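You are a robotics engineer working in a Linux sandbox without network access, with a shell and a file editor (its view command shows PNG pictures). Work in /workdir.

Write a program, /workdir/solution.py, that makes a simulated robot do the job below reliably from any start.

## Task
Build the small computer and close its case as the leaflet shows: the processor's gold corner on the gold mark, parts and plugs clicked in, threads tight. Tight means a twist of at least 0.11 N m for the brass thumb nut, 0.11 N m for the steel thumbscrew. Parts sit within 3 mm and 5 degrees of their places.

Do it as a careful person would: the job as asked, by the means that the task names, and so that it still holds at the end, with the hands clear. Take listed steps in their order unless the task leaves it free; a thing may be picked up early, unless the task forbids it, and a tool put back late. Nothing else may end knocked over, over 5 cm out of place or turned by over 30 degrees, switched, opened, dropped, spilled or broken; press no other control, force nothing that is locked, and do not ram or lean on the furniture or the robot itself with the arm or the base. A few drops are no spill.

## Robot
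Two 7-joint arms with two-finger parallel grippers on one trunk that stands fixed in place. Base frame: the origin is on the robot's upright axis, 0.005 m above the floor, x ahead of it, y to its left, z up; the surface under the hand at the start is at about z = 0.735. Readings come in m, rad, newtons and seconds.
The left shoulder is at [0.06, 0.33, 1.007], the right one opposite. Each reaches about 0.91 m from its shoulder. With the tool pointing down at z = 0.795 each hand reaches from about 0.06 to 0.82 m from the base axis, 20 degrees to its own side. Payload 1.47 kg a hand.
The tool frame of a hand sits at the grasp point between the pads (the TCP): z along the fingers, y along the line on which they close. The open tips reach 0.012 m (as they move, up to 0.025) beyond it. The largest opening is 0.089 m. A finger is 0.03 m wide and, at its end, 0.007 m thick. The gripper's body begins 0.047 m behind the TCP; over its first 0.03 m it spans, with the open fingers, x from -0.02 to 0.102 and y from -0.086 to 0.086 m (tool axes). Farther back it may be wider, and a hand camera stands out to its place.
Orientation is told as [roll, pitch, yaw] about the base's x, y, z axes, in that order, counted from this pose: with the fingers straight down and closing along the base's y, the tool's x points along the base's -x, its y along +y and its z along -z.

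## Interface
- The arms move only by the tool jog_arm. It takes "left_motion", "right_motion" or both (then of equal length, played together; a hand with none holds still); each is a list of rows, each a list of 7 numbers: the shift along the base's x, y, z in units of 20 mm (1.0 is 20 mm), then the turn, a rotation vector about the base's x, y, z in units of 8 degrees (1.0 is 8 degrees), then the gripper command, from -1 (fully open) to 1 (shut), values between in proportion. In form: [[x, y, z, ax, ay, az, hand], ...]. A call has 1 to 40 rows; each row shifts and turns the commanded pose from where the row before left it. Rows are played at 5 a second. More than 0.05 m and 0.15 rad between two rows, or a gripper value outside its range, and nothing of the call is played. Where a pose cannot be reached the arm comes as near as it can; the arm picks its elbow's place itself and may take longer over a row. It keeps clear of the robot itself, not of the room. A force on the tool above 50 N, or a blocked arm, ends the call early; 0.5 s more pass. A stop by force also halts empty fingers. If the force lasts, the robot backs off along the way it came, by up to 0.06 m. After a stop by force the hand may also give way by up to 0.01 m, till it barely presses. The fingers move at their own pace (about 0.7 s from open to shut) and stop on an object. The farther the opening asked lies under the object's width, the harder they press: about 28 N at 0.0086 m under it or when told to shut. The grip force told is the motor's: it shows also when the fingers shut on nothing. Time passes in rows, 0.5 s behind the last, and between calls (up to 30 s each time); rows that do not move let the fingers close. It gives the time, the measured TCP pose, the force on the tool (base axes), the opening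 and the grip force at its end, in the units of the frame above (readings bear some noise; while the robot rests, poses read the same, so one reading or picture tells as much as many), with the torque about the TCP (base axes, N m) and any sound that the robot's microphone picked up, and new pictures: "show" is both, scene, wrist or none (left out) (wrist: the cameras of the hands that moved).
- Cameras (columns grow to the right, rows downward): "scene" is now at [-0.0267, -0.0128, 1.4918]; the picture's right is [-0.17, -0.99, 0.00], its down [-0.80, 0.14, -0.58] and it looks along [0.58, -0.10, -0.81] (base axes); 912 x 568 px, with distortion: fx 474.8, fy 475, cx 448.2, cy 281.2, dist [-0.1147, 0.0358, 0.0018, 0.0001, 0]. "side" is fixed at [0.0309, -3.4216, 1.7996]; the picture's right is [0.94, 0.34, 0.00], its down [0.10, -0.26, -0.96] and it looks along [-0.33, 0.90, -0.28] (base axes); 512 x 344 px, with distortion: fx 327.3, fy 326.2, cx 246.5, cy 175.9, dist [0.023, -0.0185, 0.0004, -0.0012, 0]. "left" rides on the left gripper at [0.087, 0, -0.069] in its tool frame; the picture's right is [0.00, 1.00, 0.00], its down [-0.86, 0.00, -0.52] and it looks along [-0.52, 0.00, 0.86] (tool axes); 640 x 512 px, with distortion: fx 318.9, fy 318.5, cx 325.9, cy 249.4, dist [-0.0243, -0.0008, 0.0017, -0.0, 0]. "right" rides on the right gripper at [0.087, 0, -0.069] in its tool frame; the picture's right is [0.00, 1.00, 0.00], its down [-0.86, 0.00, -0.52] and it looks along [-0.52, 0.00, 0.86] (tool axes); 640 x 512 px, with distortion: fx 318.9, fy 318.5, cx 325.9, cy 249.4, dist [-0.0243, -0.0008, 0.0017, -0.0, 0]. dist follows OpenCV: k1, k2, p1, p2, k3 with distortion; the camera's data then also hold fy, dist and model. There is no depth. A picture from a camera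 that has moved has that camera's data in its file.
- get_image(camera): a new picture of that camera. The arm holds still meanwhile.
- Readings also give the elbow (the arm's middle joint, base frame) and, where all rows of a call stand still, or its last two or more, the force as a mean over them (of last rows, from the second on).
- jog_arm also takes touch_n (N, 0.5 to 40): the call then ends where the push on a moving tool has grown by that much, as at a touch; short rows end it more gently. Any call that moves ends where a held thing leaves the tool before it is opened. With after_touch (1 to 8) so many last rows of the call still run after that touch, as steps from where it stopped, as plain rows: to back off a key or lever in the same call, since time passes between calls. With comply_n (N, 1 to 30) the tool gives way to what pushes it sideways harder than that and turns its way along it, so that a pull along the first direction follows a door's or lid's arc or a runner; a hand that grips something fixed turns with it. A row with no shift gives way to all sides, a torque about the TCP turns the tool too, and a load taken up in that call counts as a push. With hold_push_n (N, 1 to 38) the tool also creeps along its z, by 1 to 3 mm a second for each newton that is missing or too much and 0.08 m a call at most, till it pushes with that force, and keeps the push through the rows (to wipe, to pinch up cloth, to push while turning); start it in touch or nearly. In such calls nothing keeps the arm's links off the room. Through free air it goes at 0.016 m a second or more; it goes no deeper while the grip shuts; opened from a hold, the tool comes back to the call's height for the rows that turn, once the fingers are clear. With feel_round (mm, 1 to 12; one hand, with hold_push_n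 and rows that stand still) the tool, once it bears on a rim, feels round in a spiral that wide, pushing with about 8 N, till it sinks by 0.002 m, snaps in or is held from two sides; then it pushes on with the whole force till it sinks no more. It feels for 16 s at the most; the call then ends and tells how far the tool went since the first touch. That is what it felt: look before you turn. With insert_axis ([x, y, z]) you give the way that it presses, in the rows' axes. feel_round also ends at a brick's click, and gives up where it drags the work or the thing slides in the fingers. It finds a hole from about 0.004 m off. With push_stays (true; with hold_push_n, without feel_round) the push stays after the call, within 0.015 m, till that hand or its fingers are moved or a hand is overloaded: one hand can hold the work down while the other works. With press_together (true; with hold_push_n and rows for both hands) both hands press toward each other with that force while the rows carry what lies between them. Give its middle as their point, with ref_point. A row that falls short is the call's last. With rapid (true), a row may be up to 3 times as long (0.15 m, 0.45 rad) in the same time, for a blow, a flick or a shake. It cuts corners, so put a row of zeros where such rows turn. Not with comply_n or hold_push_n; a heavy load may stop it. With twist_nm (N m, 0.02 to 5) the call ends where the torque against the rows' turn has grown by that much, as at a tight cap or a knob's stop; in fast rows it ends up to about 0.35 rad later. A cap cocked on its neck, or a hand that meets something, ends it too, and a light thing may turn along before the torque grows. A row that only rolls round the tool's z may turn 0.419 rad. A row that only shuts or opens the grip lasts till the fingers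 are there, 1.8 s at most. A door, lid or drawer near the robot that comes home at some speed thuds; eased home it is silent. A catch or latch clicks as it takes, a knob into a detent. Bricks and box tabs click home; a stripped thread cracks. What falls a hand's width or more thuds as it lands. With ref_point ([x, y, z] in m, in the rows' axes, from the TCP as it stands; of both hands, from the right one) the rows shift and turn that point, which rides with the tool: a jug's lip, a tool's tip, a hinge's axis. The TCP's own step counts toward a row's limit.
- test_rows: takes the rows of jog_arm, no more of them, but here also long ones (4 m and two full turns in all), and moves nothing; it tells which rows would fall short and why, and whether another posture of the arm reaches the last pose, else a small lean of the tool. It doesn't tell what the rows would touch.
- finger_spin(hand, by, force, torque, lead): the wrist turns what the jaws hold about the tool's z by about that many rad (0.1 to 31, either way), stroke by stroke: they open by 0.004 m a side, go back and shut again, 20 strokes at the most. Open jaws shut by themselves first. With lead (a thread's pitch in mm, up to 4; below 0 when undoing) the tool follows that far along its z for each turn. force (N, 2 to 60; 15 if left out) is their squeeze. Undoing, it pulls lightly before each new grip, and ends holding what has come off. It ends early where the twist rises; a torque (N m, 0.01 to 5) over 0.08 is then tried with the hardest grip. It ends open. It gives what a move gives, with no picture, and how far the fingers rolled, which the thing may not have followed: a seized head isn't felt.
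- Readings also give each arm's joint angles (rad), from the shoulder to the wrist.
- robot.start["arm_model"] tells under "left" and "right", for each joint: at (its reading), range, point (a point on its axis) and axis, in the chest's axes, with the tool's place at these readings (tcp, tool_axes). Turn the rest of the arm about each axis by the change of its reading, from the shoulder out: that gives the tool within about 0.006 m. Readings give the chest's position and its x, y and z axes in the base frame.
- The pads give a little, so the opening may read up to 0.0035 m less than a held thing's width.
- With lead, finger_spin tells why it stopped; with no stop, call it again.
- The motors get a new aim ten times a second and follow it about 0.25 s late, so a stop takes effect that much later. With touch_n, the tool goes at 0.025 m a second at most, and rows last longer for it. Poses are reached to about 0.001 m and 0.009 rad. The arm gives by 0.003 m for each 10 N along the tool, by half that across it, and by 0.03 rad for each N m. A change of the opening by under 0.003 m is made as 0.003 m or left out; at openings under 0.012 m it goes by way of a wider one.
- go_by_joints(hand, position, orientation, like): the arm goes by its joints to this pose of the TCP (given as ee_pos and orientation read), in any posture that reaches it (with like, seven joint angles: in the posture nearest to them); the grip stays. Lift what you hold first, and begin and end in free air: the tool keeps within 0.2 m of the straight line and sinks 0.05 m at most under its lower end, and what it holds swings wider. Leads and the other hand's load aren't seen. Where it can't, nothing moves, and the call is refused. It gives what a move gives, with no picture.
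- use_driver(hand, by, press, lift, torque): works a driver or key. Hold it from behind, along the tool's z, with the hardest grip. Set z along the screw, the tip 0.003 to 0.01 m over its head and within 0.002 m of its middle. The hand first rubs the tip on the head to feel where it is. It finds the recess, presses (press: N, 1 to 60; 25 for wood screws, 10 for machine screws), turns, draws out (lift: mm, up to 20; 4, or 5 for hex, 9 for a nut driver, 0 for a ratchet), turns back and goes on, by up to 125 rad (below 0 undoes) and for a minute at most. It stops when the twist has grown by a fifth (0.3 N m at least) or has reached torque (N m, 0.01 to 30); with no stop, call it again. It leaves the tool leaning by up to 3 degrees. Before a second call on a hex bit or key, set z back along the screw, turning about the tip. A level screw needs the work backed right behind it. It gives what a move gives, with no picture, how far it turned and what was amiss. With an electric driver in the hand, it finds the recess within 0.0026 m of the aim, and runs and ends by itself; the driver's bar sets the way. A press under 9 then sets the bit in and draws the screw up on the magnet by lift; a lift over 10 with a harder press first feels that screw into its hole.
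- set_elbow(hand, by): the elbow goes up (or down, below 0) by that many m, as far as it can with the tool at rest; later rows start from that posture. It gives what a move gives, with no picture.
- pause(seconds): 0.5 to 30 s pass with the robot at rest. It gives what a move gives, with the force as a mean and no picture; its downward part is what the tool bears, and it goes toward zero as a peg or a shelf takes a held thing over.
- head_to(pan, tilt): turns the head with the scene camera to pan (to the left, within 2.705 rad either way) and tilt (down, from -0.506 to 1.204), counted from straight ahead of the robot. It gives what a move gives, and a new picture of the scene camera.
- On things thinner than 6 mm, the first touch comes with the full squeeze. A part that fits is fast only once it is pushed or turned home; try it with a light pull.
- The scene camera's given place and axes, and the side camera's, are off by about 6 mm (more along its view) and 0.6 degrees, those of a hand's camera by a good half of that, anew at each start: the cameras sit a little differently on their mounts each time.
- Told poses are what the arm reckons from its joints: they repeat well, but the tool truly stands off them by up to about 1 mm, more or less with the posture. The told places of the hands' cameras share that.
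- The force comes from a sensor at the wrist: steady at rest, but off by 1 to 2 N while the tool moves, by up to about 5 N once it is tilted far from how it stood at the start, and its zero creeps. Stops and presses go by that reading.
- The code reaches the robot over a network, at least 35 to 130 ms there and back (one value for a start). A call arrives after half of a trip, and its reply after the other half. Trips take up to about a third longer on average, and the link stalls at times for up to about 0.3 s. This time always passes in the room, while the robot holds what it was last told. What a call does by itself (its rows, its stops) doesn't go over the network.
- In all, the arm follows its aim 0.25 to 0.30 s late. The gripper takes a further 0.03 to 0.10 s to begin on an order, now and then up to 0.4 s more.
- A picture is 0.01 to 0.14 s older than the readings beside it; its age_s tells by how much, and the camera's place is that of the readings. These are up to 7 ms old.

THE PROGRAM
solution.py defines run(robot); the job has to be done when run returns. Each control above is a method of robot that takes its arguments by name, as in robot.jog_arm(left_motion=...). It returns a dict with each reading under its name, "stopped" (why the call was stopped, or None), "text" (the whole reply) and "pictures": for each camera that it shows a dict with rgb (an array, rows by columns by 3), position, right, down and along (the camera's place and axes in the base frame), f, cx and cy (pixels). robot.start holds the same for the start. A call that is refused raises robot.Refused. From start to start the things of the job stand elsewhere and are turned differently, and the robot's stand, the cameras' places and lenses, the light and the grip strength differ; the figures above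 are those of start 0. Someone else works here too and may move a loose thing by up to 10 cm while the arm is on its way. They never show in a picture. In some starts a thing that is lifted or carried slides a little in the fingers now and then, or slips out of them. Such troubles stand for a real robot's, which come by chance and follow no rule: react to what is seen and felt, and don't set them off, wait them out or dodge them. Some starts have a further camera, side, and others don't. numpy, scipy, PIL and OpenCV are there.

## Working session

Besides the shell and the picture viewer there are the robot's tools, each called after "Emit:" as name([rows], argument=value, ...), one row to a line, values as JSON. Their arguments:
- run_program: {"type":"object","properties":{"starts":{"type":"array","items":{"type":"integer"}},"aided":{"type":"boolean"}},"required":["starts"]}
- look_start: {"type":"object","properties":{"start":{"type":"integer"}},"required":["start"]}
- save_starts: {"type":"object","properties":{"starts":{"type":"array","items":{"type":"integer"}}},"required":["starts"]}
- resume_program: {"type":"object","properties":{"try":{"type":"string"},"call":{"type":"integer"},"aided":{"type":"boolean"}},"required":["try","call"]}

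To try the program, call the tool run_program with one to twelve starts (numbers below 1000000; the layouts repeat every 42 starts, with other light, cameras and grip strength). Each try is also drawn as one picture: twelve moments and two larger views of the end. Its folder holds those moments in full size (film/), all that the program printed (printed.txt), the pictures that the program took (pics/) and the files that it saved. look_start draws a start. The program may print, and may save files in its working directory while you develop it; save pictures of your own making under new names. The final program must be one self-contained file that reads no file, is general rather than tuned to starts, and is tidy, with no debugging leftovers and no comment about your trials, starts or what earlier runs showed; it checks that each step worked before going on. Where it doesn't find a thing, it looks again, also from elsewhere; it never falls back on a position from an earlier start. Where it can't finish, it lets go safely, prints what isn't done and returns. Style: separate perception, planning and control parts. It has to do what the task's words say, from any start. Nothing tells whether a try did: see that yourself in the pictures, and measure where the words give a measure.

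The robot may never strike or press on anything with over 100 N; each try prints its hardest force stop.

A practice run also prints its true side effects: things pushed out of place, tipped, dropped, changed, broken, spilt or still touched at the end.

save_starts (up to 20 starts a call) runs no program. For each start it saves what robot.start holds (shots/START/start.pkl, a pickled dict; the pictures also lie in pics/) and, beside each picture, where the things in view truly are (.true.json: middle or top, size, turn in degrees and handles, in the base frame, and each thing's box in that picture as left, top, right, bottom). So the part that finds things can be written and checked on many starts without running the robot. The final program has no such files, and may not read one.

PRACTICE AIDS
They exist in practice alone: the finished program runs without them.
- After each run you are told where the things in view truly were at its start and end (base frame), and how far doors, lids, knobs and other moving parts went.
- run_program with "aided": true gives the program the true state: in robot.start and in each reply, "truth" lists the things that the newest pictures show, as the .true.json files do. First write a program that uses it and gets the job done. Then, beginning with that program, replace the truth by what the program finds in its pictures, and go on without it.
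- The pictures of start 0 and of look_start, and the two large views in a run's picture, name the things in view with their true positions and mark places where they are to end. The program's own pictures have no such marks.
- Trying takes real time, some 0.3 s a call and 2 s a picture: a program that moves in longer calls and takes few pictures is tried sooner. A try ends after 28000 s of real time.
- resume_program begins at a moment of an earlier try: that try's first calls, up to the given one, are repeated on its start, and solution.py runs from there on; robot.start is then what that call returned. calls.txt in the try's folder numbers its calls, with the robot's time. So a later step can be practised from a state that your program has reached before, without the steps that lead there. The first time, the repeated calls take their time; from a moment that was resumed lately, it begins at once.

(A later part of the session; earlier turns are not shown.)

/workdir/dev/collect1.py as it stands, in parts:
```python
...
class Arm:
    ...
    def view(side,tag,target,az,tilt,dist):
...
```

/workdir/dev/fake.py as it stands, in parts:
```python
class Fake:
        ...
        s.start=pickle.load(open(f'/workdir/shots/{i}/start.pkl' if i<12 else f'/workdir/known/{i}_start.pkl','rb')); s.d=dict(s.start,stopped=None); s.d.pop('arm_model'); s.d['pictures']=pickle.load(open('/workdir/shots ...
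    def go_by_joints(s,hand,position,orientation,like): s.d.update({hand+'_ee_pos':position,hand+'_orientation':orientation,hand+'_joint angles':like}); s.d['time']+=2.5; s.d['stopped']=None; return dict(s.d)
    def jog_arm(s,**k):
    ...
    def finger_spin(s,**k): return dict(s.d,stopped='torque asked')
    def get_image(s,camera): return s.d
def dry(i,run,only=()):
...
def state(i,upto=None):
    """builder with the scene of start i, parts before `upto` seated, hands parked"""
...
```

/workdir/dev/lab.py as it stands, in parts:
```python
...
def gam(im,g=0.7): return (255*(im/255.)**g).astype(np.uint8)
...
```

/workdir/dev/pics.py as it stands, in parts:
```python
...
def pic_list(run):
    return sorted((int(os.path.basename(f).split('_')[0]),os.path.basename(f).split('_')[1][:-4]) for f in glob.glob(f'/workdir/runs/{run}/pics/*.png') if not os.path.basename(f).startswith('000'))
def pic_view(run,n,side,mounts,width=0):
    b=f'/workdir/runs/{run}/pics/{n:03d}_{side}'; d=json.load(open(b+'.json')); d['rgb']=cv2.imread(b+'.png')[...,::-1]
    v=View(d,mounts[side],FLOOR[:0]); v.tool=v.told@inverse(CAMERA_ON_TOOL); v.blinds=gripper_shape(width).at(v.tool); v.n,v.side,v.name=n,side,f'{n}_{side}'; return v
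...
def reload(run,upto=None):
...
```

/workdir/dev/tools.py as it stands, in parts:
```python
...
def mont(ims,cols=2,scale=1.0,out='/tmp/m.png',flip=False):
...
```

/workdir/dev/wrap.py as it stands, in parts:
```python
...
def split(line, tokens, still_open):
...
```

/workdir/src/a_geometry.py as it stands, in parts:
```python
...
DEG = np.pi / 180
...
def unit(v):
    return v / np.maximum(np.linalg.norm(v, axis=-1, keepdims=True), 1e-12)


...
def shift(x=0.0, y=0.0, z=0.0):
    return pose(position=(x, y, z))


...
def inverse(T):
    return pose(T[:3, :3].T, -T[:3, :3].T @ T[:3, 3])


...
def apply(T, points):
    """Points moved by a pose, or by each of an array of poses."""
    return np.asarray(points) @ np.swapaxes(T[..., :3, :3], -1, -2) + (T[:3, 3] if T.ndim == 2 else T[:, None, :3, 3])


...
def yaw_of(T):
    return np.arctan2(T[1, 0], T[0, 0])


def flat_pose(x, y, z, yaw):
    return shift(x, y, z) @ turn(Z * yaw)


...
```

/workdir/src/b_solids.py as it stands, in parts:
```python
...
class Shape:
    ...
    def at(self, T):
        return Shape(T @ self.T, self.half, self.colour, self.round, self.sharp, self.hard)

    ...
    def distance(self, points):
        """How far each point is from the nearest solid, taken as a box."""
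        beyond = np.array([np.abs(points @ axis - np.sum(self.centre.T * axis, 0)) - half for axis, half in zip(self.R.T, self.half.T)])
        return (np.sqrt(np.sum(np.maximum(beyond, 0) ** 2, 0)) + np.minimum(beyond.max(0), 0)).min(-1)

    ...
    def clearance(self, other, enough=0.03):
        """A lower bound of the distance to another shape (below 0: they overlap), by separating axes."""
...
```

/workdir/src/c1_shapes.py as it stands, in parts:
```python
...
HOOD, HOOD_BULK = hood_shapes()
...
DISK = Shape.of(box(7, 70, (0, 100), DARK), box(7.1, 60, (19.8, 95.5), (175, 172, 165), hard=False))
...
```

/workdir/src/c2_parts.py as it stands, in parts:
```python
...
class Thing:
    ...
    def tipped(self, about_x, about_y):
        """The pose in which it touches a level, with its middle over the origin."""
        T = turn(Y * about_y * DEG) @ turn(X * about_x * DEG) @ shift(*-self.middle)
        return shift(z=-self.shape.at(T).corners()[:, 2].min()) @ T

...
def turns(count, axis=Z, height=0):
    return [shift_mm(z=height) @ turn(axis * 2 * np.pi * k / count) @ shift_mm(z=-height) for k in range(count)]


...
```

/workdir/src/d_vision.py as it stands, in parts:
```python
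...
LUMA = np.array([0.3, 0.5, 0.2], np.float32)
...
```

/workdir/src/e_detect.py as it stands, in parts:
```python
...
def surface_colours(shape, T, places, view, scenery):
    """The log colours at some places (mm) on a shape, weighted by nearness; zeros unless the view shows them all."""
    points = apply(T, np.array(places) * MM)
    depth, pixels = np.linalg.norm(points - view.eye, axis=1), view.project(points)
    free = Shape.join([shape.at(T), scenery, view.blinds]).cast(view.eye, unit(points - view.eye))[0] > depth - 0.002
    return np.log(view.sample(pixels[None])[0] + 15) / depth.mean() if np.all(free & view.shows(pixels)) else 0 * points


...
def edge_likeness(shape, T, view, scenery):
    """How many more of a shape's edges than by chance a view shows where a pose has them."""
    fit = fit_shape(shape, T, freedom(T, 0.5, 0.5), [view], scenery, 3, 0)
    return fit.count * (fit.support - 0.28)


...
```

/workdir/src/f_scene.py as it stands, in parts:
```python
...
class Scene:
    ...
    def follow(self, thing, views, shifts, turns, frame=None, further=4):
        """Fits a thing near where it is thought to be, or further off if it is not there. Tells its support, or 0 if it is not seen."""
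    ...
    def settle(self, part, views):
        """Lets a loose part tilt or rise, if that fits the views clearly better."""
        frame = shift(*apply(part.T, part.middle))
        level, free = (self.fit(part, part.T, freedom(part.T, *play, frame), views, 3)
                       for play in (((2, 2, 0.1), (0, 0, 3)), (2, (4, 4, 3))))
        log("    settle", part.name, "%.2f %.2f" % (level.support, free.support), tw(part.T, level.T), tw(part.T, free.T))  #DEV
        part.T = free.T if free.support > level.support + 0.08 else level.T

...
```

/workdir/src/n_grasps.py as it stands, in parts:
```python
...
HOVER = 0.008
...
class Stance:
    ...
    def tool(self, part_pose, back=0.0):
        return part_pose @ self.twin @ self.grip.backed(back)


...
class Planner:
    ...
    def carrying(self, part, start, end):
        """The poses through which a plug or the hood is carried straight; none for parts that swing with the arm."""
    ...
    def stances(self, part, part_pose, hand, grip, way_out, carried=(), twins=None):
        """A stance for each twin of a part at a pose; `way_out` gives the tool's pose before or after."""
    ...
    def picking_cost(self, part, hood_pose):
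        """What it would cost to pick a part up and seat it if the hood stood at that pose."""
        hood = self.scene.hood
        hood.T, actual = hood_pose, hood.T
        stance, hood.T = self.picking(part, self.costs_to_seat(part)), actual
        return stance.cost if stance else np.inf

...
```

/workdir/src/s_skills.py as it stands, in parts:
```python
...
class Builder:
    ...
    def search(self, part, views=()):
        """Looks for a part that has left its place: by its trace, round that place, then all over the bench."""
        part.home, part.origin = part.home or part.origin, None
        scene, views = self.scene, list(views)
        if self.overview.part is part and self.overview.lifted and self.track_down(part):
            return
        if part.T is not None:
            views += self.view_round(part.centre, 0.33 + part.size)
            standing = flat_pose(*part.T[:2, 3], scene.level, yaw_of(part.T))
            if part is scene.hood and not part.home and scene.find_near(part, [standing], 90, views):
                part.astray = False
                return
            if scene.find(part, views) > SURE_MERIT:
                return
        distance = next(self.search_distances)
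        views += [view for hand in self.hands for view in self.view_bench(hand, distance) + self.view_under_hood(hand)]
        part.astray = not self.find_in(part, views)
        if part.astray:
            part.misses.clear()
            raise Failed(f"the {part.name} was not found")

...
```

```bash
cd /workdir && cat > /tmp/b.py <<'E'
exec(open('/workdir/dev/lab.py').read()); exec(open('/workdir/dev/pics.py').read())
run='040_start37'; S,M,p=reload(run,'middle disk')
T={int(l.split()[0]):float(l.split()[1]) for l in open(f'runs/{run}/calls.txt') if l[0].isdigit()}
for n,s in pic_list(run):
    if 1080<n<1420:
        v=pic_view(run,n,s,M); print(n,s[0],T[n],(apply(inverse(S.case.T),v.tool[:3,3])*1e3).round().astype(int),end=' | ')
E
OMP_NUM_THREADS=1 python3 /tmp/b.py; cat dev/tools.py; cat src/e_detect.py | sed -n 1,110p
```

```text
1082 l 1947.0 [-152  427  164] | 1091 l 1957.7 [-144  -30  353] | 1093 l 1960.3 [-46 144 352] | 1095 l 1962.8 [-79 293 354] | 1097 l 1965.4 [-245  406  353] | 1099 l 1968.0 [-196  262  244] | 1101 l 1970.5 [-227  395  245] | 1103 l 1973.1 [-112  352  244] | 1107 l 1978.6 [-146  352  105] | 1112 l 1985.2 [-149  345  105] | 1116 l 1988.3 [-149  337  103] | 1122 l 1995.3 [-149  338   78] | 1129 r 2010.7 [-36 138 170] | 1130 l 2012.2 [-55 208 117] | 1146 r 2036.0 [ -63 -124  158] | 1147 l 2037.4 [-169  -36  168] | 1178 l 2094.2 [-169  -36  168] | 1179 r 2095.6 [ -63 -124  107] | 1182 l 2100.0 [-169  -36  168] | 1183 r 2101.5 [ -62 -124  147] | 1202 l 2127.0 [-144  -31  353] | 1204 l 2129.7 [-46 143 353] | 1206 l 2133.3 [-79 294 354] | 1208 l 2139.8 [-245  407  353] | 1210 l 2142.1 [-199  344  244] | 1212 l 2144.3 [-231  477  244] | 1214 l 2146.0 [-115  435  244] | 1218 r 2153.3 [-129 -210  242] | 1220 r 2155.5 [-159  -78  243] | 1222 r 2158.4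 [ -44 -121  242] | 1226 l 2163.1 [ -63 -123  169] | 1236 l 2182.9 [ -61 -124  159] | 1237 r 2185.0 [  42 -210  167] | 1250 l 2210.6 [ -61 -123  108] | 1251 r 2212.1 [  42 -210  167] | 1254 l 2216.7 [ -60 -124  148] | 1255 r 2216.8 [  42 -210  167] | 1274 l 2244.4 [-144  -31  353] | 1276 l 2248.1 [-46 142 352] | 1278 l 2253.1 [-79 293 353] | 1280 l 2255.3 [-245  407  352] | 1282 l 2257.6 [-201  347  245] | 1284 l 2260.0 [-231  480  244] | 1286 l 2265.3 [-117  438  244] | 1289 r 2269.5 [-124 -215  243] | 1291 r 2271.6 [-154  -83  243] | 1293 r 2274.1 [ -40 -125  243] | 1297 l 2277.9 [ -61 -124  169] | 1306 l 2300.7 [ -61 -123  160] | 1307 r 2302.8 [  42 -211  167] | 1320 l 2326.8 [ -61 -122  109] | 1321 r 2328.3 [  42 -211  167] | 1324 l 2332.5 [ -61 -122  148] | 1325 r 2334.4 [  42 -211  167] | 1344 l 2360.0 [-144  -31  354] | 1346 l 2363.5 [-46 143 353] | 1348 l 2370.0 [-79 293 354] | 1350 l 2371.5 [-244  406  353] | 1352 l 2372.9 [-200  345  244] | 1354 l 2374.7 [-229  476  244] | 1356 l 2379.2 [-115  434  244] | 1359 r 2381.5 [-127 -215  242] | 1361 r 2382.8 [-157  -83  243] | 1363 r 2387.8 [ -42 -127  243] | 1367 l 2390.9 [ -65 -123  169] | 1369 l 2396.7 [ -61 -118  169] | 1378 l 2414.8 [ -61 -123  160] | 1379 r 2417.4 [  42 -209  166] | 1392 l 2442.8 [ -61 -122  107] | 1393 r 2444.3 [  42 -209  166] | 1396 l 2448.6 [ -61 -121  147] | 1397 r 2450.0 [  42 -209  166] | 1416 l 2476.4 [-144  -30  353] | 1418 l 2479.4 [-47 144 352] | import json, pickle, numpy as np, cv2, glob, os
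np.set_printoptions(precision=4, suppress=True, linewidth=170)
class Cam:
    def __init__(s, d, rgb=None):
        s.p=np.array(d['position'],float); R=np.array([d['right'],d['down'],d['along']],float).T
        u,_,vt=np.linalg.svd(R); s.R=u@vt
        s.K=np.array([[d['f'],0,d['cx']],[0,d.get('fy',d['f']),d['cy']],[0,0,1.]]); s.dist=np.array(d.get('dist',[0]*5),float)
        s.rgb=d.get('rgb',rgb)
    def ray(s,uv):
        uv=np.array(uv,float).reshape(-1,1,2); n=cv2.undistortPoints(uv,s.K,s.dist).reshape(-1,2)
        r=np.c_[n,np.ones(len(n))]@s.R.T; return r/np.linalg.norm(r,axis=1,keepdims=True)
    def onz(s,uv,z):
        r=s.ray(uv); return s.p+r*((z-s.p[2])/r[:,2])[:,None]
    def proj(s,P):
        P=(np.array(P,float).reshape(-1,3)-s.p)@s.R
        return cv2.projectPoints(P,np.zeros(3),np.zeros(3),s.K,s.dist)[0].reshape(-1,2)
def load(png):
    return Cam(json.load(open(png[:-4]+'.json')), cv2.imread(png)[...,::-1].copy())
def mont(ims,cols=2,scale=1.0,out='/tmp/m.png',flip=False):
    ims=[cv2.imread(i) if isinstance(i,str) else i for i in ims]
    if flip: ims=[i[::-1,::-1] for i in ims]
    ims=[cv2.resize(i,None,fx=scale,fy=scale,interpolation=cv2.INTER_CUBIC if scale>1 else cv2.INTER_AREA) for i in ims]
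    ims=[i if i.ndim==3 else cv2.cvtColor(i,cv2.COLOR_GRAY2BGR) for i in ims]
    h=max(i.shape[0] for i in ims); w=max(i.shape[1] for i in ims); rows=-(-len(ims)//cols)
    M=np.zeros((rows*h,cols*w,3),np.uint8)
    for k,i in enumerate(ims): M[k//cols*h:k//cols*h+i.shape[0],k%cols*w:k%cols*w+i.shape[1]]=i
    cv2.imwrite(out,M)
def truth(i):
    T={}
    for f in glob.glob(f'/workdir/shots/{i}/pics/*.true.json'):
        for t in json.load(open(f))['things']: T[(t['name'],tuple(t['centre']))]=t
    return list(T.values())
def likeness(rgb, colour):
    """How well pixels agree with a colour (0 to 1), allowing for shade and a colour cast."""
    apart = np.log((np.asarray(rgb, np.float32) + 15) / (np.asarray(colour, np.float32) + 15))
    shade = apart @ LUMA
    leeway = (0.04 + 0.4 * np.var(np.log(np.add(colour, 15)), -1)).astype(np.float32)
    return np.exp(-((apart * apart) @ LUMA - shade * shade) / leeway - ((shade + 0.15) / 0.75) ** 2)


def kinship(rgb, shape):
    """How much more pixels look like a shape than like the bench."""
    colours = np.unique(shape.colour[shape.hard], axis=0)
    return np.max([likeness(rgb, colour) for colour in colours], 0) - likeness(rgb, BENCH_BLUE)


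def colour_agreement(placed, views, scenery):
    """How well the pictures show a placed shape's colours where it should be in sight."""
    points, agreement = placed.inner_points(80), [np.zeros(1)]
    for view in views:
        index = Shape.join([placed, scenery, view.blinds]).cast(view.eye, unit(points - view.eye))[1]
        pixels = view.project(points)
        seen = view.shows(pixels) & (index >= 0) & (index < len(placed))
        if seen.any():
            agreement.append(likeness(view.sample(pixels[None, seen])[0], placed.colour[index[seen]]))
    return np.concatenate(agreement).mean()


def clearest_views(views, placed, scenery, count=4):
    """The views that show the most of a placed shape."""
    corners = placed.bounds().corners()
    points = 0.6 * corners + 0.4 * corners.mean(0)

    def worth(view):
        depth = np.linalg.norm(points - view.eye, axis=1)
        free = Shape.join([scenery, view.blinds]).cast(view.eye, unit(points - view.eye))[0] > depth - 0.01
        return np.mean(free * view.shows(view.project(points))) ** 2 / (depth.mean() + 0.1)

    ranked = sorted(((worth(view), i) for i, view in enumerate(views)), reverse=True)
    return [views[i] for value, i in ranked[:count] if value > 0]


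def silhouette(view, placed):
    """The pixels that a placed shape covers, with a narrow margin."""
    covered = np.zeros(view.rgb.shape[:2], np.uint8)
    for corners in placed.corners().reshape(-1, 8, 3):
        if np.mean(apply(inverse(view.T), corners)[:, 2]) > 0.012:
            cv2.fillConvexPoly(covered, cv2.convexHull(view.project(corners).astype(np.int32)), 1)
    return cv2.dilate(covered, None) > 0


def edge_tensor(rgb):
    """For each pixel: the strength of the edge there (0 to 1), and the doubled direction across it."""
    logs = np.log(rgb.astype(np.float32) + 15)
    dx, dy = (cv2.Sobel(logs, cv2.CV_32F, *order, scale=1 / 8) for order in ((1, 0), (0, 1)))
    xx, yy, xy = (cv2.GaussianBlur(product @ LUMA, (0, 0), 0.6) for product in (dx * dx, dy * dy, dx * dy))
    return np.array([xx + yy, xx - yy, 2 * xy]) / (xx + yy + 0.06 ** 2)


def colour_spots(shape, radius, grid, views, hiding, count):
    """The points of an even, level grid at which a round patch with edges and a shape's colours stands out most."""
    sums = np.zeros((3, *grid.shape[:2]))
    for view in views:
        pixels = view.project(grid).astype(np.float32)
        seen = cv2.remap(np.uint8(~silhouette(view, Shape.join([view.blinds, hiding]))), pixels, None, cv2.INTER_NEAREST) > 0
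        rgb, edges = (cv2.remap(image, pixels, None, cv2.INTER_LINEAR)[seen] for image in (view.rgb, edge_tensor(view.rgb)[0]))
        steepness = unit(view.eye - grid[seen])[:, 2] ** 8
        sums[:, seen] += steepness * [np.ones_like(edges), kinship(rgb, shape) + 0.7 * edges, edges]
    cells = radius / np.linalg.norm(grid[0, 1] - grid[0, 0])
    seen, value, edges = sums / (sums[0] + 1e-6) * (sums[0] > 1e-4)
    around = ndimage.uniform_filter(value, int(6 * cells)) / (ndimage.uniform_filter(seen, int(6 * cells)) + 1e-6)
    score = np.prod([ndimage.gaussian_filter(sign, 0.6 * cells, mode="constant") for sign in ((value - around) * seen, edges)], 0)
    is_peak = (score == ndimage.maximum_filter(score, int(3 * cells))) & (score > 0.01)
    log("  spots", [((p[:2] * 1e3).astype(int).tolist(), round(s, 2)) for s, p in sorted(zip(score[is_peak], grid[is_peak]), key=lambda a: -a[0])[:count]])  #DEV
    return grid[is_peak][np.argsort(-score[is_peak])[:count]]


def edge_field(rgb, shape, blur):
    """For each pixel: the doubled direction across the edge there, and the way toward a shape's colours."""
    directions = np.dstack([*edge_tensor(rgb)[1:], *np.gradient(4 * kinship(rgb, shape))[::-1]]).astype(np.float32)
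    return cv2.GaussianBlur(directions, (0, 0), blur) - cv2.GaussianBlur(directions, (0, 0), 4 * blur)


def sweep(shape, guess, reach, leeway, views, scenery, trace=None):
    """The best score and pose among all level shifts (up to reach) and turns (up to leeway degrees) of a shape."""
    placed = shape.at(guess)
    middle, radius = placed.bounds().centre[0], np.linalg.norm(placed.bounds().half[0, :2])
    chosen = clearest_views(views, placed, scenery, 4 if radius > 0.1 else 2)
    pixel = min((np.linalg.norm(view.eye - middle) / view.K[0, 0] for view in chosen), default=MM)
    step = max(1.5 * pixel, reach / 25, min(radius / 15, 0.003))
    ticks = np.linspace(-reach, reach, 1 + 2 * int(np.ceil(reach / step)))
    offsets, placed = np.array([(x, y, 0) for x in ticks for y in ticks]), placed[placed.radius > radius / 25]
    fields, best = [], (0.0, guess)
    for view in chosen:
        extent = placed.bounds().radius[0] + reach + 5 * step
        around = np.maximum(view.project(middle + Shape.CORNERS * extent), 0).astype(int)
        window = np.s_[around[:, 1].min():around[:, 1].max() + 9, around[:, 0].min():around[:, 0].max() + 9]
        fields.append(np.zeros((*view.rgb.shape[:2], 4), np.float32))
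        fields[-1][window] = edge_field(view.rgb[window], shape, 0.4 * step / pixel)
    for heading in np.arange(15 - leeway, leeway, 30) * DEG:
        turned = shift(*middle) @ turn(Z * heading) @ shift(*-middle)
        edges = [Edges(view, placed.at(turned), scenery, 2 + 0.15 * radius / pixel) for view in chosen]
        edges = [(e, field) for e, field in zip(edges, fields) if len(e.points)]
        count = int(np.ceil(30 * DEG * radius / step / 1.2))
        for angle in ((np.arange(count) + 0.5) / count - 0.5) * 30 * DEG:
            further, score = shift(*middle) @ turn(Z * angle) @ shift(*-middle), np.zeros(len(offsets))
            for e, field in edges:
                pixels = e.view.project(offsets[:, None] + apply(further, e.points)).astype(np.float32)
                across = np.arctan2(e.normal[:, 1], e.normal[:, 0]) - angle
                expected = np.c_[e.weight * np.cos(2 * across), e.weight * np.sin(2 * across),
                                 e.inward * np.cos(across), e.inward * np.sin(across)].astype(np.float32)
                score += cv2.remap(field, pixels, None, cv2.INTER_LINEAR).reshape(len(offsets), -1) @ expected.ravel()
```

```bash
cd /workdir && cat > /tmp/b.py <<'E'
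exec(open('/workdir/dev/lab.py').read()); exec(open('/workdir/dev/pics.py').read())
run=sys.argv[1]; S,M,p=reload(run); L=dict(pic_list(run))
ims=[]
for n in map(int,sys.argv[2:]):
    v=pic_view(run,n,L[n],M); im=gam(v.rgb[...,::-1]).copy(); cv2.putText(im,v.name,(5,20),0,.7,(0,255,255),2); ims.append(im)
mont(ims,3,0.8)
E
OMP_NUM_THREADS=1 python3 /tmp/b.py 040_start37 1147 1178 1182 1222 1251 1255; sed -n '1146,1202p' runs/040_start37/calls.txt | tr '\n' ';' | sed 's/ s / /g; s/jog_arm/j/g; s/go_by_joints/G/g; s/get_image/I/g'; echo;  sed -n '1226,1274p' runs/040_start37/calls.txt | tr '\n' ';' | sed 's/ s / /g; s/jog_arm/j/g; s/go_by_joints/G/g; s/get_image/I/g'
```

```text
1146 2036.0 I;1147 2037.4 G;1148 2037.5 I;1149 2039.5 G;1150 2039.6 I;1151 2042.4 G;1152 2043.5 j;1153 2045.6 G;1154 2045.8 I;1155 2048.0 G;1156 2048.1 I;1157 2049.4 G;1158 2049.5 I;1159 2055.4 j;1160 2057.2 G;1161 2060.6 G;1162 2060.7 I;1163 2062.3 j;1164 2064.9 j;1165 2066.0 j;1166 2068.1 j;1167 2069.4 j;1168 2072.3 G;1169 2074.8 G;1170 2078.4 j;1171 2081.5 G;1172 2081.6 I;1173 2081.8 I;1174 2083.7 j;1175 2090.0 j;1176 2091.2 j;1177 2092.7 j;1178 2094.2 j;1179 2095.6 j;1180 2097.1 j;1181 2098.6 j;1182 2100.0 j;1183 2101.5 j;1184 2102.8 j;1185 2104.7 j;1186 2104.8 I;1187 2104.9 I;1188 2106.1 j;1189 2108.0 j;1190 2108.1 I;1191 2108.3 I;1192 2109.7 j;1193 2110.8 j;1194 2113.0 G;1195 2115.7 G;1196 2117.4 j;1197 2119.8 j;1198 2121.3 j;1199 2122.7 j;1200 2124.2 j;1201 2125.5 j;1202 2127.0 j;
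1226 2163.1 I;1227 2165.2 G;1228 2165.3 I;1229 2170.7 j;1230 2173.4 G;1231 2175.4 G;1232 2175.5 I;1233 2177.1 j;1234 2179.8 j;1235 2180.8 j;1236 2182.9 j;1237 2185.0 j;1238 2186.7 G;1239 2190.4 j;1240 2193.5 G;1241 2193.6 I;1242 2193.7 I;1243 2195.7 j;1244 2201.9 j;1245 2203.2 j;1246 2204.7 j;1247 2206.2 j;1248 2207.7 j;1249 2209.1 j;1250 2210.6 j;1251 2212.1 j;1252 2213.6 j;1253 2214.8 j;1254 2216.7 j;1255 2216.8 I;1256 2216.9 I;1257 2218.1 j;1258 2220.0 j;1259 2220.2 I;1260 2220.3 I;1261 2221.9 j;1262 2223.0 j;1263 2225.9 G;1264 2228.5 G;1265 2230.2 j;1266 2232.7 j;1267 2234.1 j;1268 2235.6 j;1269 2237.1 j;1270 2238.5 j;1271 2240.0 j;1272 2241.3 j;1273 2242.7 j;1274 2244.4 j;
```

View /tmp/m.png

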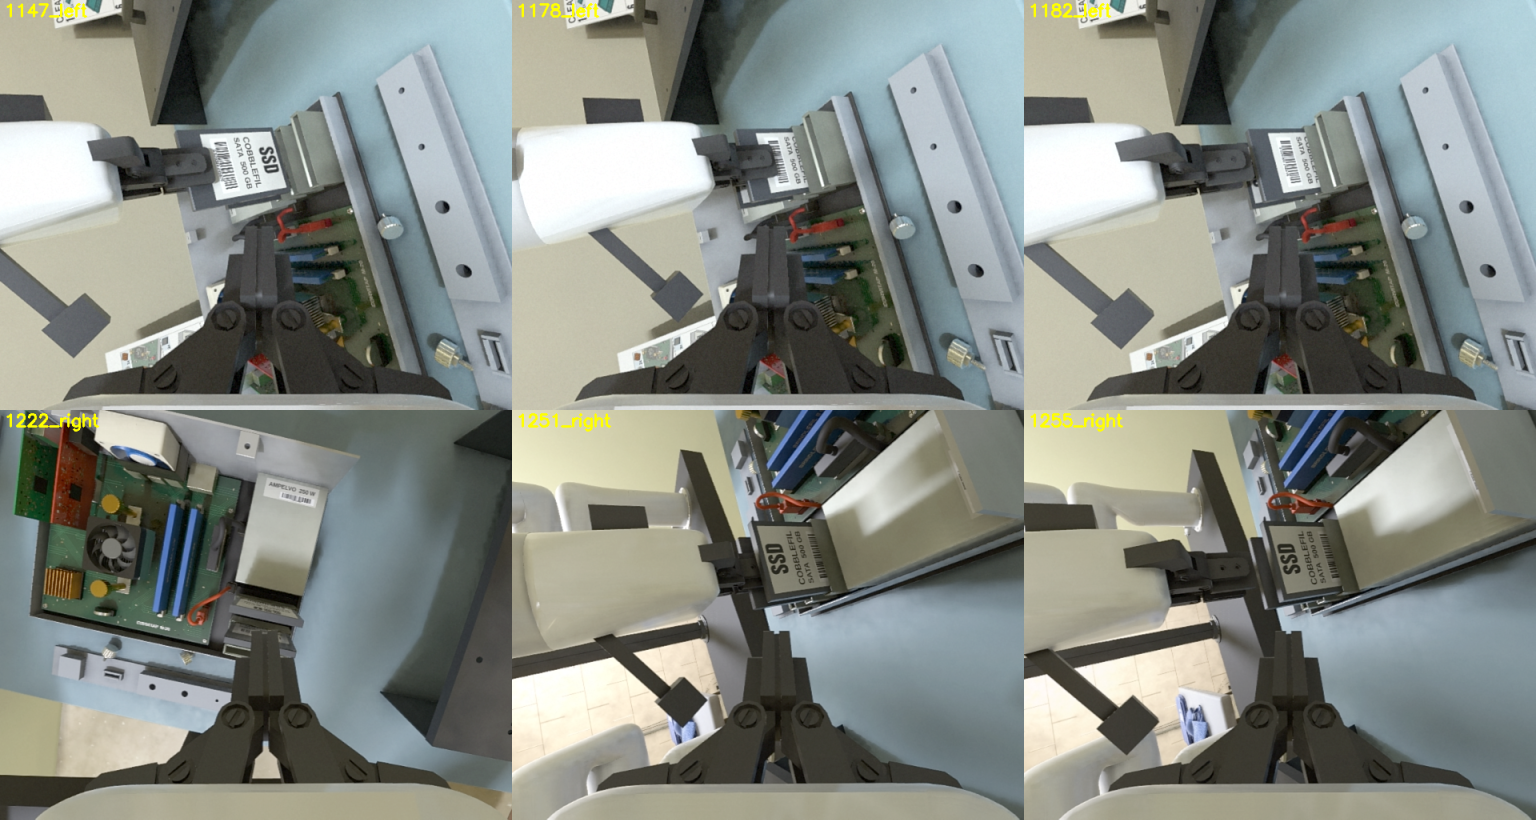

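```bash
cd /workdir && sed -n 110,184p src/e_detect.py; grep -n "DISK" src/*.py | cut -c1-220; grep -n -A4 "^DISK" src/c1_shapes.py; OMP_NUM_THREADS=1 python3 /tmp/b.py 040_start37 1082 1099 1103 1107 1122 1130
```

```text
                score += cv2.remap(field, pixels, None, cv2.INTER_LINEAR).reshape(len(offsets), -1) @ expected.ravel()
            score /= 20 + sum(e.weight.sum() for e, _ in edges)
            T = further @ turned @ guess
            if trace:
                score *= 1 + trace.presence(T, offsets[:, None])
            if score.max() > best[0]:
                best = score.max(), shift(*offsets[score.argmax()]) @ T
    return sweep(shape, best[1], 0.025, 15, views, scenery) if reach > 0.08 else best


def fan_likeness(T, view, scenery):
    """How well a view shows the fan's four struts and its seven twisted blades where a pose has them."""
    eye = apply(inverse(T), view.eye) / MM - 30 * Z
    side = np.sign(eye[0])
    angle, radius = np.meshgrid(np.linspace(0, 2 * np.pi, 112, endpoint=False), np.arange(14.5, 27, 1.5))
    face = np.dstack([np.full_like(angle, 12.5 * side), radius * np.cos(angle), radius * np.sin(angle)])
    points = apply(T, (face + 30 * Z) * MM)
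    world = Shape.join([FAN.at(T), scenery, view.blinds])
    solid = world.cast(view.eye, unit(points - view.eye).reshape(-1, 3))[1].reshape(angle.shape)
    seen = (solid > 0) & (solid < len(FAN)) & view.shows(view.project(points))
    depths = (np.linspace(-9, 7.5, 12) - eye[0]) / (12.5 * side - eye[0])
    x, y, z = (eye + np.multiply.outer(depths, face - eye)).transpose(3, 1, 2, 0)
    out = np.hypot(y, z) - 20
    clear = seen & (out.min(2) > -7) & (np.abs(face[..., 1:]).min(2) > 3.5)
    if clear.sum() < 50:
        return 0.0
    red, _, blue = np.log(view.sample(view.project(points)) + 15).transpose(2, 0, 1)
    struts = np.mean(((red - ndimage.uniform_filter1d(red, 16, axis=1, mode="wrap") - 0.3) * seen)[:, ::28]) * side
    swirl = np.unwrap(np.arctan2(z, y)) / DEG - 1.4 - (2.37 - 0.059 * out + 0.024 * x) * x + (1.11 + 0.168 * out) * out
    on_blade = np.any((np.diff(swirl // (360 / 7)) != 0) & (out[..., 1:] < 7.2), 2)[clear]
    tint = (blue - red)[clear] - (blue - red)[clear].mean()
    return unit(eye)[0] ** 2 * (struts + on_blade @ np.tanh(tint / (tint.std() + 0.01)) / seen.size)


def surface_colours(shape, T, places, view, scenery):
    """The log colours at some places (mm) on a shape, weighted by nearness; zeros unless the view shows them all."""
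    points = apply(T, np.array(places) * MM)
    depth, pixels = np.linalg.norm(points - view.eye, axis=1), view.project(points)
    free = Shape.join([shape.at(T), scenery, view.blinds]).cast(view.eye, unit(points - view.eye))[0] > depth - 0.002
    return np.log(view.sample(pixels[None])[0] + 15) / depth.mean() if np.all(free & view.shows(pixels)) else 0 * points


def gold_likeness(T, view, scenery):
    """How much yellower than the rest of the processor's lid a view is where a pose has its gold corner."""
    places = (-16, 16, 4.8), (-13, 16, 4.8), (-16, 13, 4.8), (0, 15, 4.8)
    red, green, blue = surface_colours(PROCESSOR, T, places, view, scenery).T
    yellow = (red + green) / 2 - blue
    return max(0, yellow[:3].mean() - yellow[3] - 0.4)


def edge_likeness(shape, T, view, scenery):
    """How many more of a shape's edges than by chance a view shows where a pose has them."""
    fit = fit_shape(shape, T, freedom(T, 0.5, 0.5), [view], scenery, 3, 0)
    return fit.count * (fit.support - 0.28)


def contact_likeness(T, view, scenery):
    """How well a view shows a memory module's strip of contacts, and the dark notch in it, where a pose has them."""
    red = surface_colours(MEMORY, T, [(x, 0, 2.2) for x in (6.5, 7.7, 8.9, -6.5, -7.7, -8.9)], view, scenery)[:, 0]
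    return red[3:].min() - red[:3].min() + 0.1 * edge_likeness(MEMORY, T, view, scenery)


@dataclass
class Markings:
    """What tells a part's way round where its outline does not."""
    ways: list          # the turns that leave its outline the same
    likeness: Callable  # scores a view for one of them
    doubt: float = 0.0  # how much a missing click speaks against the way that was tried


MARKINGS = {FAN: Markings(FAN_TURNS, fan_likeness, 0.2), PROCESSOR: Markings(turns(4), gold_likeness),
            MEMORY: Markings([face @ side for face in turns(2, X, 21) for side in turns(2)], contact_likeness, 5),
            COOLER: Markings(turns(4)[:2], functools.partial(edge_likeness, COOLER)),
            HEAT_SINK: Markings([face @ side for face in turns(2, X, 9.85) for side in turns(4)[:2]],
                                functools.partial(edge_likeness, HEAT_SINK))}
src/c1_shapes.py:103:DISK_RACK = Shape.of(box(116, 90, (0, 4), GREY), *(well(span(x, 8), span(0, 71.2), (4, 29.4), 2.7, GREY) for x in (-40, 0, 40)))
src/c1_shapes.py:114:DISK = Shape.of(box(7, 70, (0, 100), DARK), box(7.1, 60, (19.8, 95.5), (175, 172, 165), hard=False))
src/c2_parts.py:198:    return [Part(f"{name} disk", DISK, ((0, 90),), twins=turns(2), home=("disk holder", shift_mm(place, 0, 5)),
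src/f_scene.py:12:        self.card_rack, self.disk_rack = Thing("card holder", CARD_RACK), Thing("disk holder", DISK_RACK)
103:DISK_RACK = Shape.of(box(116, 90, (0, 4), GREY), *(well(span(x, 8), span(0, 71.2), (4, 29.4), 2.7, GREY) for x in (-40, 0, 40)))
104-PROCESSOR = Shape.of(box(40, 40, (0, 1.9), CARD_GREEN), box(37, 37, (1.9, 4.8), (185, 182, 185)))
105-COOLER = Shape.of(box(58, 57, (3, 25.5), ZINC), box(58, 58, (25.5, 39.8), BLACK),
106-                  box(36, 36, (0, 3), ORANGE, sharp=False), box(106, 16, (1.5, 3.2), STEEL),
107-                  spot(44, 0, 3.2, 5), spot(-44, 0, 3.2, 5), spot(0, 0, 39.8, 22, DARK))
--
114:DISK = Shape.of(box(7, 70, (0, 100), DARK), box(7.1, 60, (19.8, 95.5), (175, 172, 165), hard=False))
115-POWER_PLUG = Shape.of(box(50, 9.2, (0, 7.2), BLACK), box(52, 10.6, (7.2, 29.3), DARK), rod(0, 0, (29.3, 37), 6.8, DARK))
116-DATA_PLUG = Shape.of(box(14, 4.9, (0, 7.2), BLACK), box(15.7, 7.6, (7.2, 29.3), RED), rod(0, 0, (29.3, 34.5), 6, RED))
```

View /tmp/m.png

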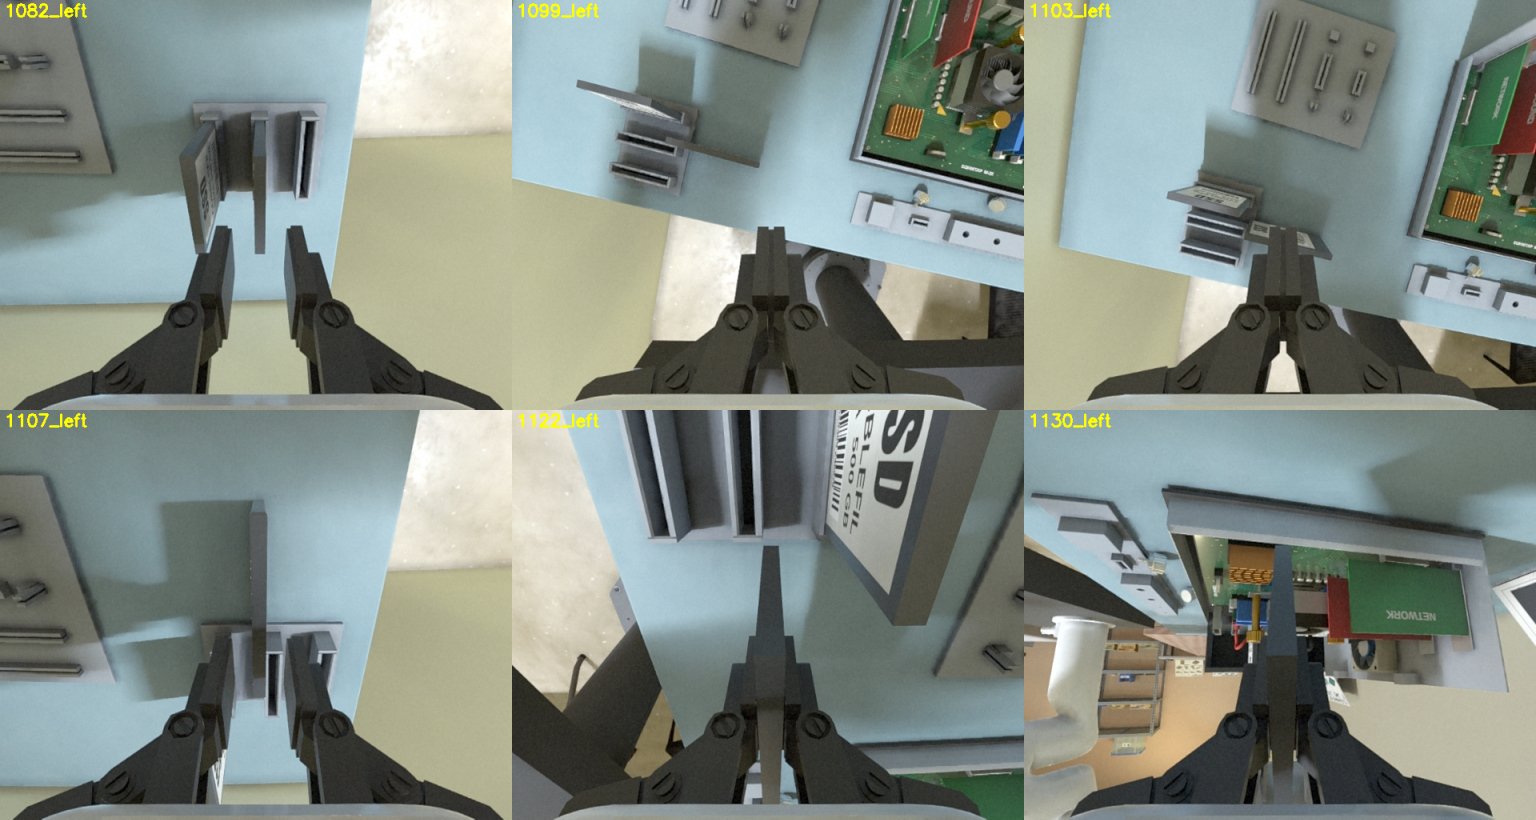

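```bash
cd /workdir && cat > /tmp/c.py <<'E'
exec(open('/workdir/dev/lab.py').read()); exec(open('/workdir/dev/pics.py').read())
run='040_start37'; S,M,p=reload(run,'middle disk'); L=dict(pic_list(run)); S.hood.T=flat_pose(.504,-.478,S.level,77*DEG)
def label_likeness(T, view, scenery):
    face = 3.5 * np.sign(apply(inverse(T), view.eye)[0])
    score = 0
    for side, end in itertools.product((-1, 1), repeat=2):
        places = (face, 26 * side, 50 + 39 * end), (face, 27.5 * side, 50 + 25 * end), (face, 32.5 * side, 50 + 30 * end)
        score += end * (2, -1, -1) [0]*0+ end*(np.array((2,-1,-1)) @ surface_colours(DISK, T, places, view, scenery) @ LUMA)
    return score * abs(unit(view.eye - T[:3, 3]) @ T[:3, 0])
ways=turns(2,X,50); log=lambda *a:None
def show(p,vs):
    for v in vs:
        sc=S.scenery(p); print(v.name,p.name,'edge',np.array([edge_likeness(DISK,p.T@w,v,sc) for w in ways]),'label',np.array([label_likeness(p.T@w,v,sc) for w in ways]))
V=lambda *ns,w=0:[pic_view(run,n,L[n],M,w) for n in ns]
front=S.parts[S.parts.index(p)+1]
print('in holder (right way = first)'); show(p,V(1082,w=.025)); show(front,V(1091,1093,1095,1097,1099,1101,1103))
vs=V(1091,1093,1095,1097,1099,1101,1103); p.home=None
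c=apply(S.case.T,(-.147,.345,0))
f=S.search(p,[shift(*c)@p.tipped(a,0) for a in (90,85,95)],0.02,180,vs); p.T=f.T; S.settle(p,vs); print('standing',f.support,(inverse(S.case.T)@p.T)[:3].round(3)); show(p,vs)
p.T=S.case.T@shift(z=p.depth+HOVER)@p.seat; vs=V(1147); print('held (wrong way = first)',S.follow(p,vs,3,3)); show(p,vs)
p.T=S.case.T@p.seat; vs=V(1178,1182,1202,1204,1218,1220,1222); print('in bay (wrong way = first)',S.follow(p,vs,1,1)); show(p,vs)
rear=S.parts[S.parts.index(p)-1]; print('rear (right = first)'); vs=V(1222,1251,1255); S.follow(rear,vs,1,1); show(rear,vs)
E
cat > /tmp/d.py <<'E'
exec(open('/workdir/dev/lab.py').read()); exec(open('/workdir/dev/fake.py').read())
import shutil
shutil.copy('/tmp/040_start35.pkl','known/35.pkl'); shutil.copy('known/130_start.pkl','known/35_start.pkl')
log=lambda *a:None
B,S,P,p=state(35,'power plug'); hood=S.hood
print('hood in case frame',apply(inverse(S.case.T),hood.T[:3,3])*1e3,(yaw_of(hood.T)-yaw_of(S.case.T))/DEG)
for q in S.parts[-2:]: print(q.name,apply(inverse(S.case.T),q.centre)*1e3)
print('plug cost',P.picking_cost(p,hood.T),P.picking_cost(p,shift(y=-1)@hood.T))
print('hood seat cost',P.picking_cost(hood,hood.T))
scenery=S.scenery(hood,S.bench)
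for x in (0,.05,-.05,.1,.16):
  for y in (-.43,-.47,-.39,-.32):
    for yaw in (-90,90):
        T=S.case.T@flat_pose(x,y,0,yaw*DEG); c=HOOD_BULK.at(T).clearance(scenery)
        if c>0.015: print(x,y,yaw,'clear %.3f dist %.3f'%(c,HOOD_BULK.at(T).distance(p.centre)),np.array([s.cost for g in hood.grips for s in P.stances(hood,hood.T,B.hands[1],g,backward,P.carrying(hood,hood.T,shift(z=.012)@T))]))
E
export OMP_NUM_THREADS=1; python3 /tmp/c.py > /tmp/c.out 2>&1 & timeout 200 python3 /tmp/d.py 2>&1 | tail -50; wait; cat /tmp/c.out
```

```text
hood in case frame [  55.03 -383.29   -0.  ] -4.4878720922485416
left thumbscrew [-211.11 -235.87    9.  ]
right thumbscrew [-217.94  -84.43    9.02]
plug cost inf 8.104637014748258
hood seat cost inf
0 -0.43 -90 clear 0.030 dist 0.171 [inf inf inf inf inf inf]
0 -0.43 90 clear 0.030 dist 0.171 [inf inf inf inf inf inf]
0 -0.47 -90 clear 0.030 dist 0.211 [inf inf inf inf inf inf]
0 -0.47 90 clear 0.030 dist 0.211 [inf inf inf inf inf inf]
0 -0.39 -90 clear 0.030 dist 0.131 [inf inf inf inf inf inf]
0 -0.39 90 clear 0.030 dist 0.131 [inf inf inf inf inf inf]
0.05 -0.43 -90 clear 0.030 dist 0.171 [inf inf inf inf inf inf]
0.05 -0.43 90 clear 0.030 dist 0.171 [inf inf inf inf inf inf]
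0.05 -0.47 -90 clear 0.030 dist 0.211 [inf inf inf inf inf inf]
0.05 -0.47 90 clear 0.030 dist 0.211 [inf inf inf inf inf inf]
0.05 -0.39 -90 clear 0.030 dist 0.131 [inf inf inf inf inf inf]
0.05 -0.39 90 clear 0.030 dist 0.131 [inf inf inf inf inf inf]
0.05 -0.32 -90 clear 0.023 dist 0.061 [inf inf inf inf inf inf]
0.05 -0.32 90 clear 0.023 dist 0.061 [inf inf inf inf inf inf]
-0.05 -0.43 -90 clear 0.030 dist 0.171 [inf inf inf inf inf inf]
-0.05 -0.43 90 clear 0.030 dist 0.171 [inf inf inf inf inf inf]
-0.05 -0.47 -90 clear 0.030 dist 0.211 [inf inf inf inf inf inf]
-0.05 -0.47 90 clear 0.030 dist 0.211 [inf inf inf inf inf inf]
-0.05 -0.39 -90 clear 0.023 dist 0.131 [inf inf inf inf inf inf]
-0.05 -0.39 90 clear 0.023 dist 0.131 [inf inf inf inf inf inf]
0.1 -0.43 -90 clear 0.030 dist 0.171 [inf inf inf inf inf inf]
0.1 -0.43 90 clear 0.030 dist 0.171 [inf inf inf inf inf inf]
0.1 -0.47 -90 clear 0.030 dist 0.211 [inf inf inf inf inf inf]
0.1 -0.47 90 clear 0.030 dist 0.211 [inf inf inf inf inf inf]
0.1 -0.39 -90 clear 0.030 dist 0.131 [inf inf inf inf inf inf]
0.1 -0.39 90 clear 0.030 dist 0.131 [inf inf inf inf inf inf]
0.1 -0.32 -90 clear 0.030 dist 0.061 [inf inf inf inf inf inf]
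0.1 -0.32 90 clear 0.030 dist 0.061 [inf inf inf inf inf inf]
0.16 -0.43 -90 clear 0.030 dist 0.171 [inf inf inf inf inf inf]
0.16 -0.43 90 clear 0.030 dist 0.171 [inf inf inf inf inf inf]
0.16 -0.47 -90 clear 0.030 dist 0.211 [inf inf inf inf inf inf]
0.16 -0.47 90 clear 0.030 dist 0.211 [inf inf inf inf inf inf]
0.16 -0.39 -90 clear 0.030 dist 0.131 [inf inf inf inf inf inf]
0.16 -0.39 90 clear 0.030 dist 0.131 [inf inf inf inf inf inf]
0.16 -0.32 -90 clear 0.030 dist 0.061 [inf inf inf inf inf inf]
0.16 -0.32 90 clear 0.030 dist 0.061 [inf inf inf inf inf inf]
in holder (right way = first)
1082_left middle disk edge [48.91 48.94] label [0. 0.]
1091_left front disk edge [-0. -0.] label [0. 0.]
1093_left front disk edge [51.25 36.44] label [ 0.44 -0.52]
1095_left front disk edge [42.07 30.81] label [ 0.43 -0.53]
1097_left front disk edge [26.9  16.05] label [ 0.55 -0.7 ]
1099_left front disk edge [70.57 53.4 ] label [ 0.13 -0.17]
1101_left front disk edge [39.3  15.75] label [ 0.87 -1.22]
1103_left front disk edge [50.53 37.91] label [ 0.62 -0.86]
standing 0.533756003820987 [[-1.    0.01  0.04 -0.15]
 [ 0.04 -0.01  1.    0.3 ]
 [ 0.01  1.    0.01  0.04]]
1091_left middle disk edge [14.88 33.49] label [-0.21  0.19]
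1093_left middle disk edge [11.47 43.65] label [-1.87  1.72]
1095_left middle disk edge [25.65 33.66] label [-1.08  1.06]
1097_left middle disk edge [32.53 39.11] label [-0.82  0.85]
1099_left middle disk edge [21.83 21.59] label [0. 0.]
1101_left middle disk edge [50.28 62.78] label [-0.97  1.02]
1103_left middle disk edge [-1.29 12.82] label [-0.44  0.44]
held (wrong way = first) 0.54062242271181
1147_left middle disk edge [88.8  86.58] label [-12.09  14.42]
in bay (wrong way = first) 0.577571458777897
1178_left middle disk edge [58.85 74.27] label [-7.11  8.84]
1182_left middle disk edge [64.08 95.69] label [-6.67  8.28]
1202_left middle disk edge [28.33 30.42] label [-0.15  0.19]
1204_left middle disk edge [36.8  34.62] label [-0.06  0.07]
1218_right middle disk edge [30.67 22.38] label [-0.06  0.08]
1220_right middle disk edge [34.76 60.93] label [-0.86  1.2 ]
1222_right middle disk edge [13.39 20.22] label [-0.37  0.52]
rear (right = first)
1222_right rear disk edge [16.21  8.58] label [ 0.23 -0.33]
1251_right rear disk edge [116.5   69.01] label [ 5.87 -7.59]
1255_right rear disk edge [116.17  70.32] label [ 5.83 -7.54]
```

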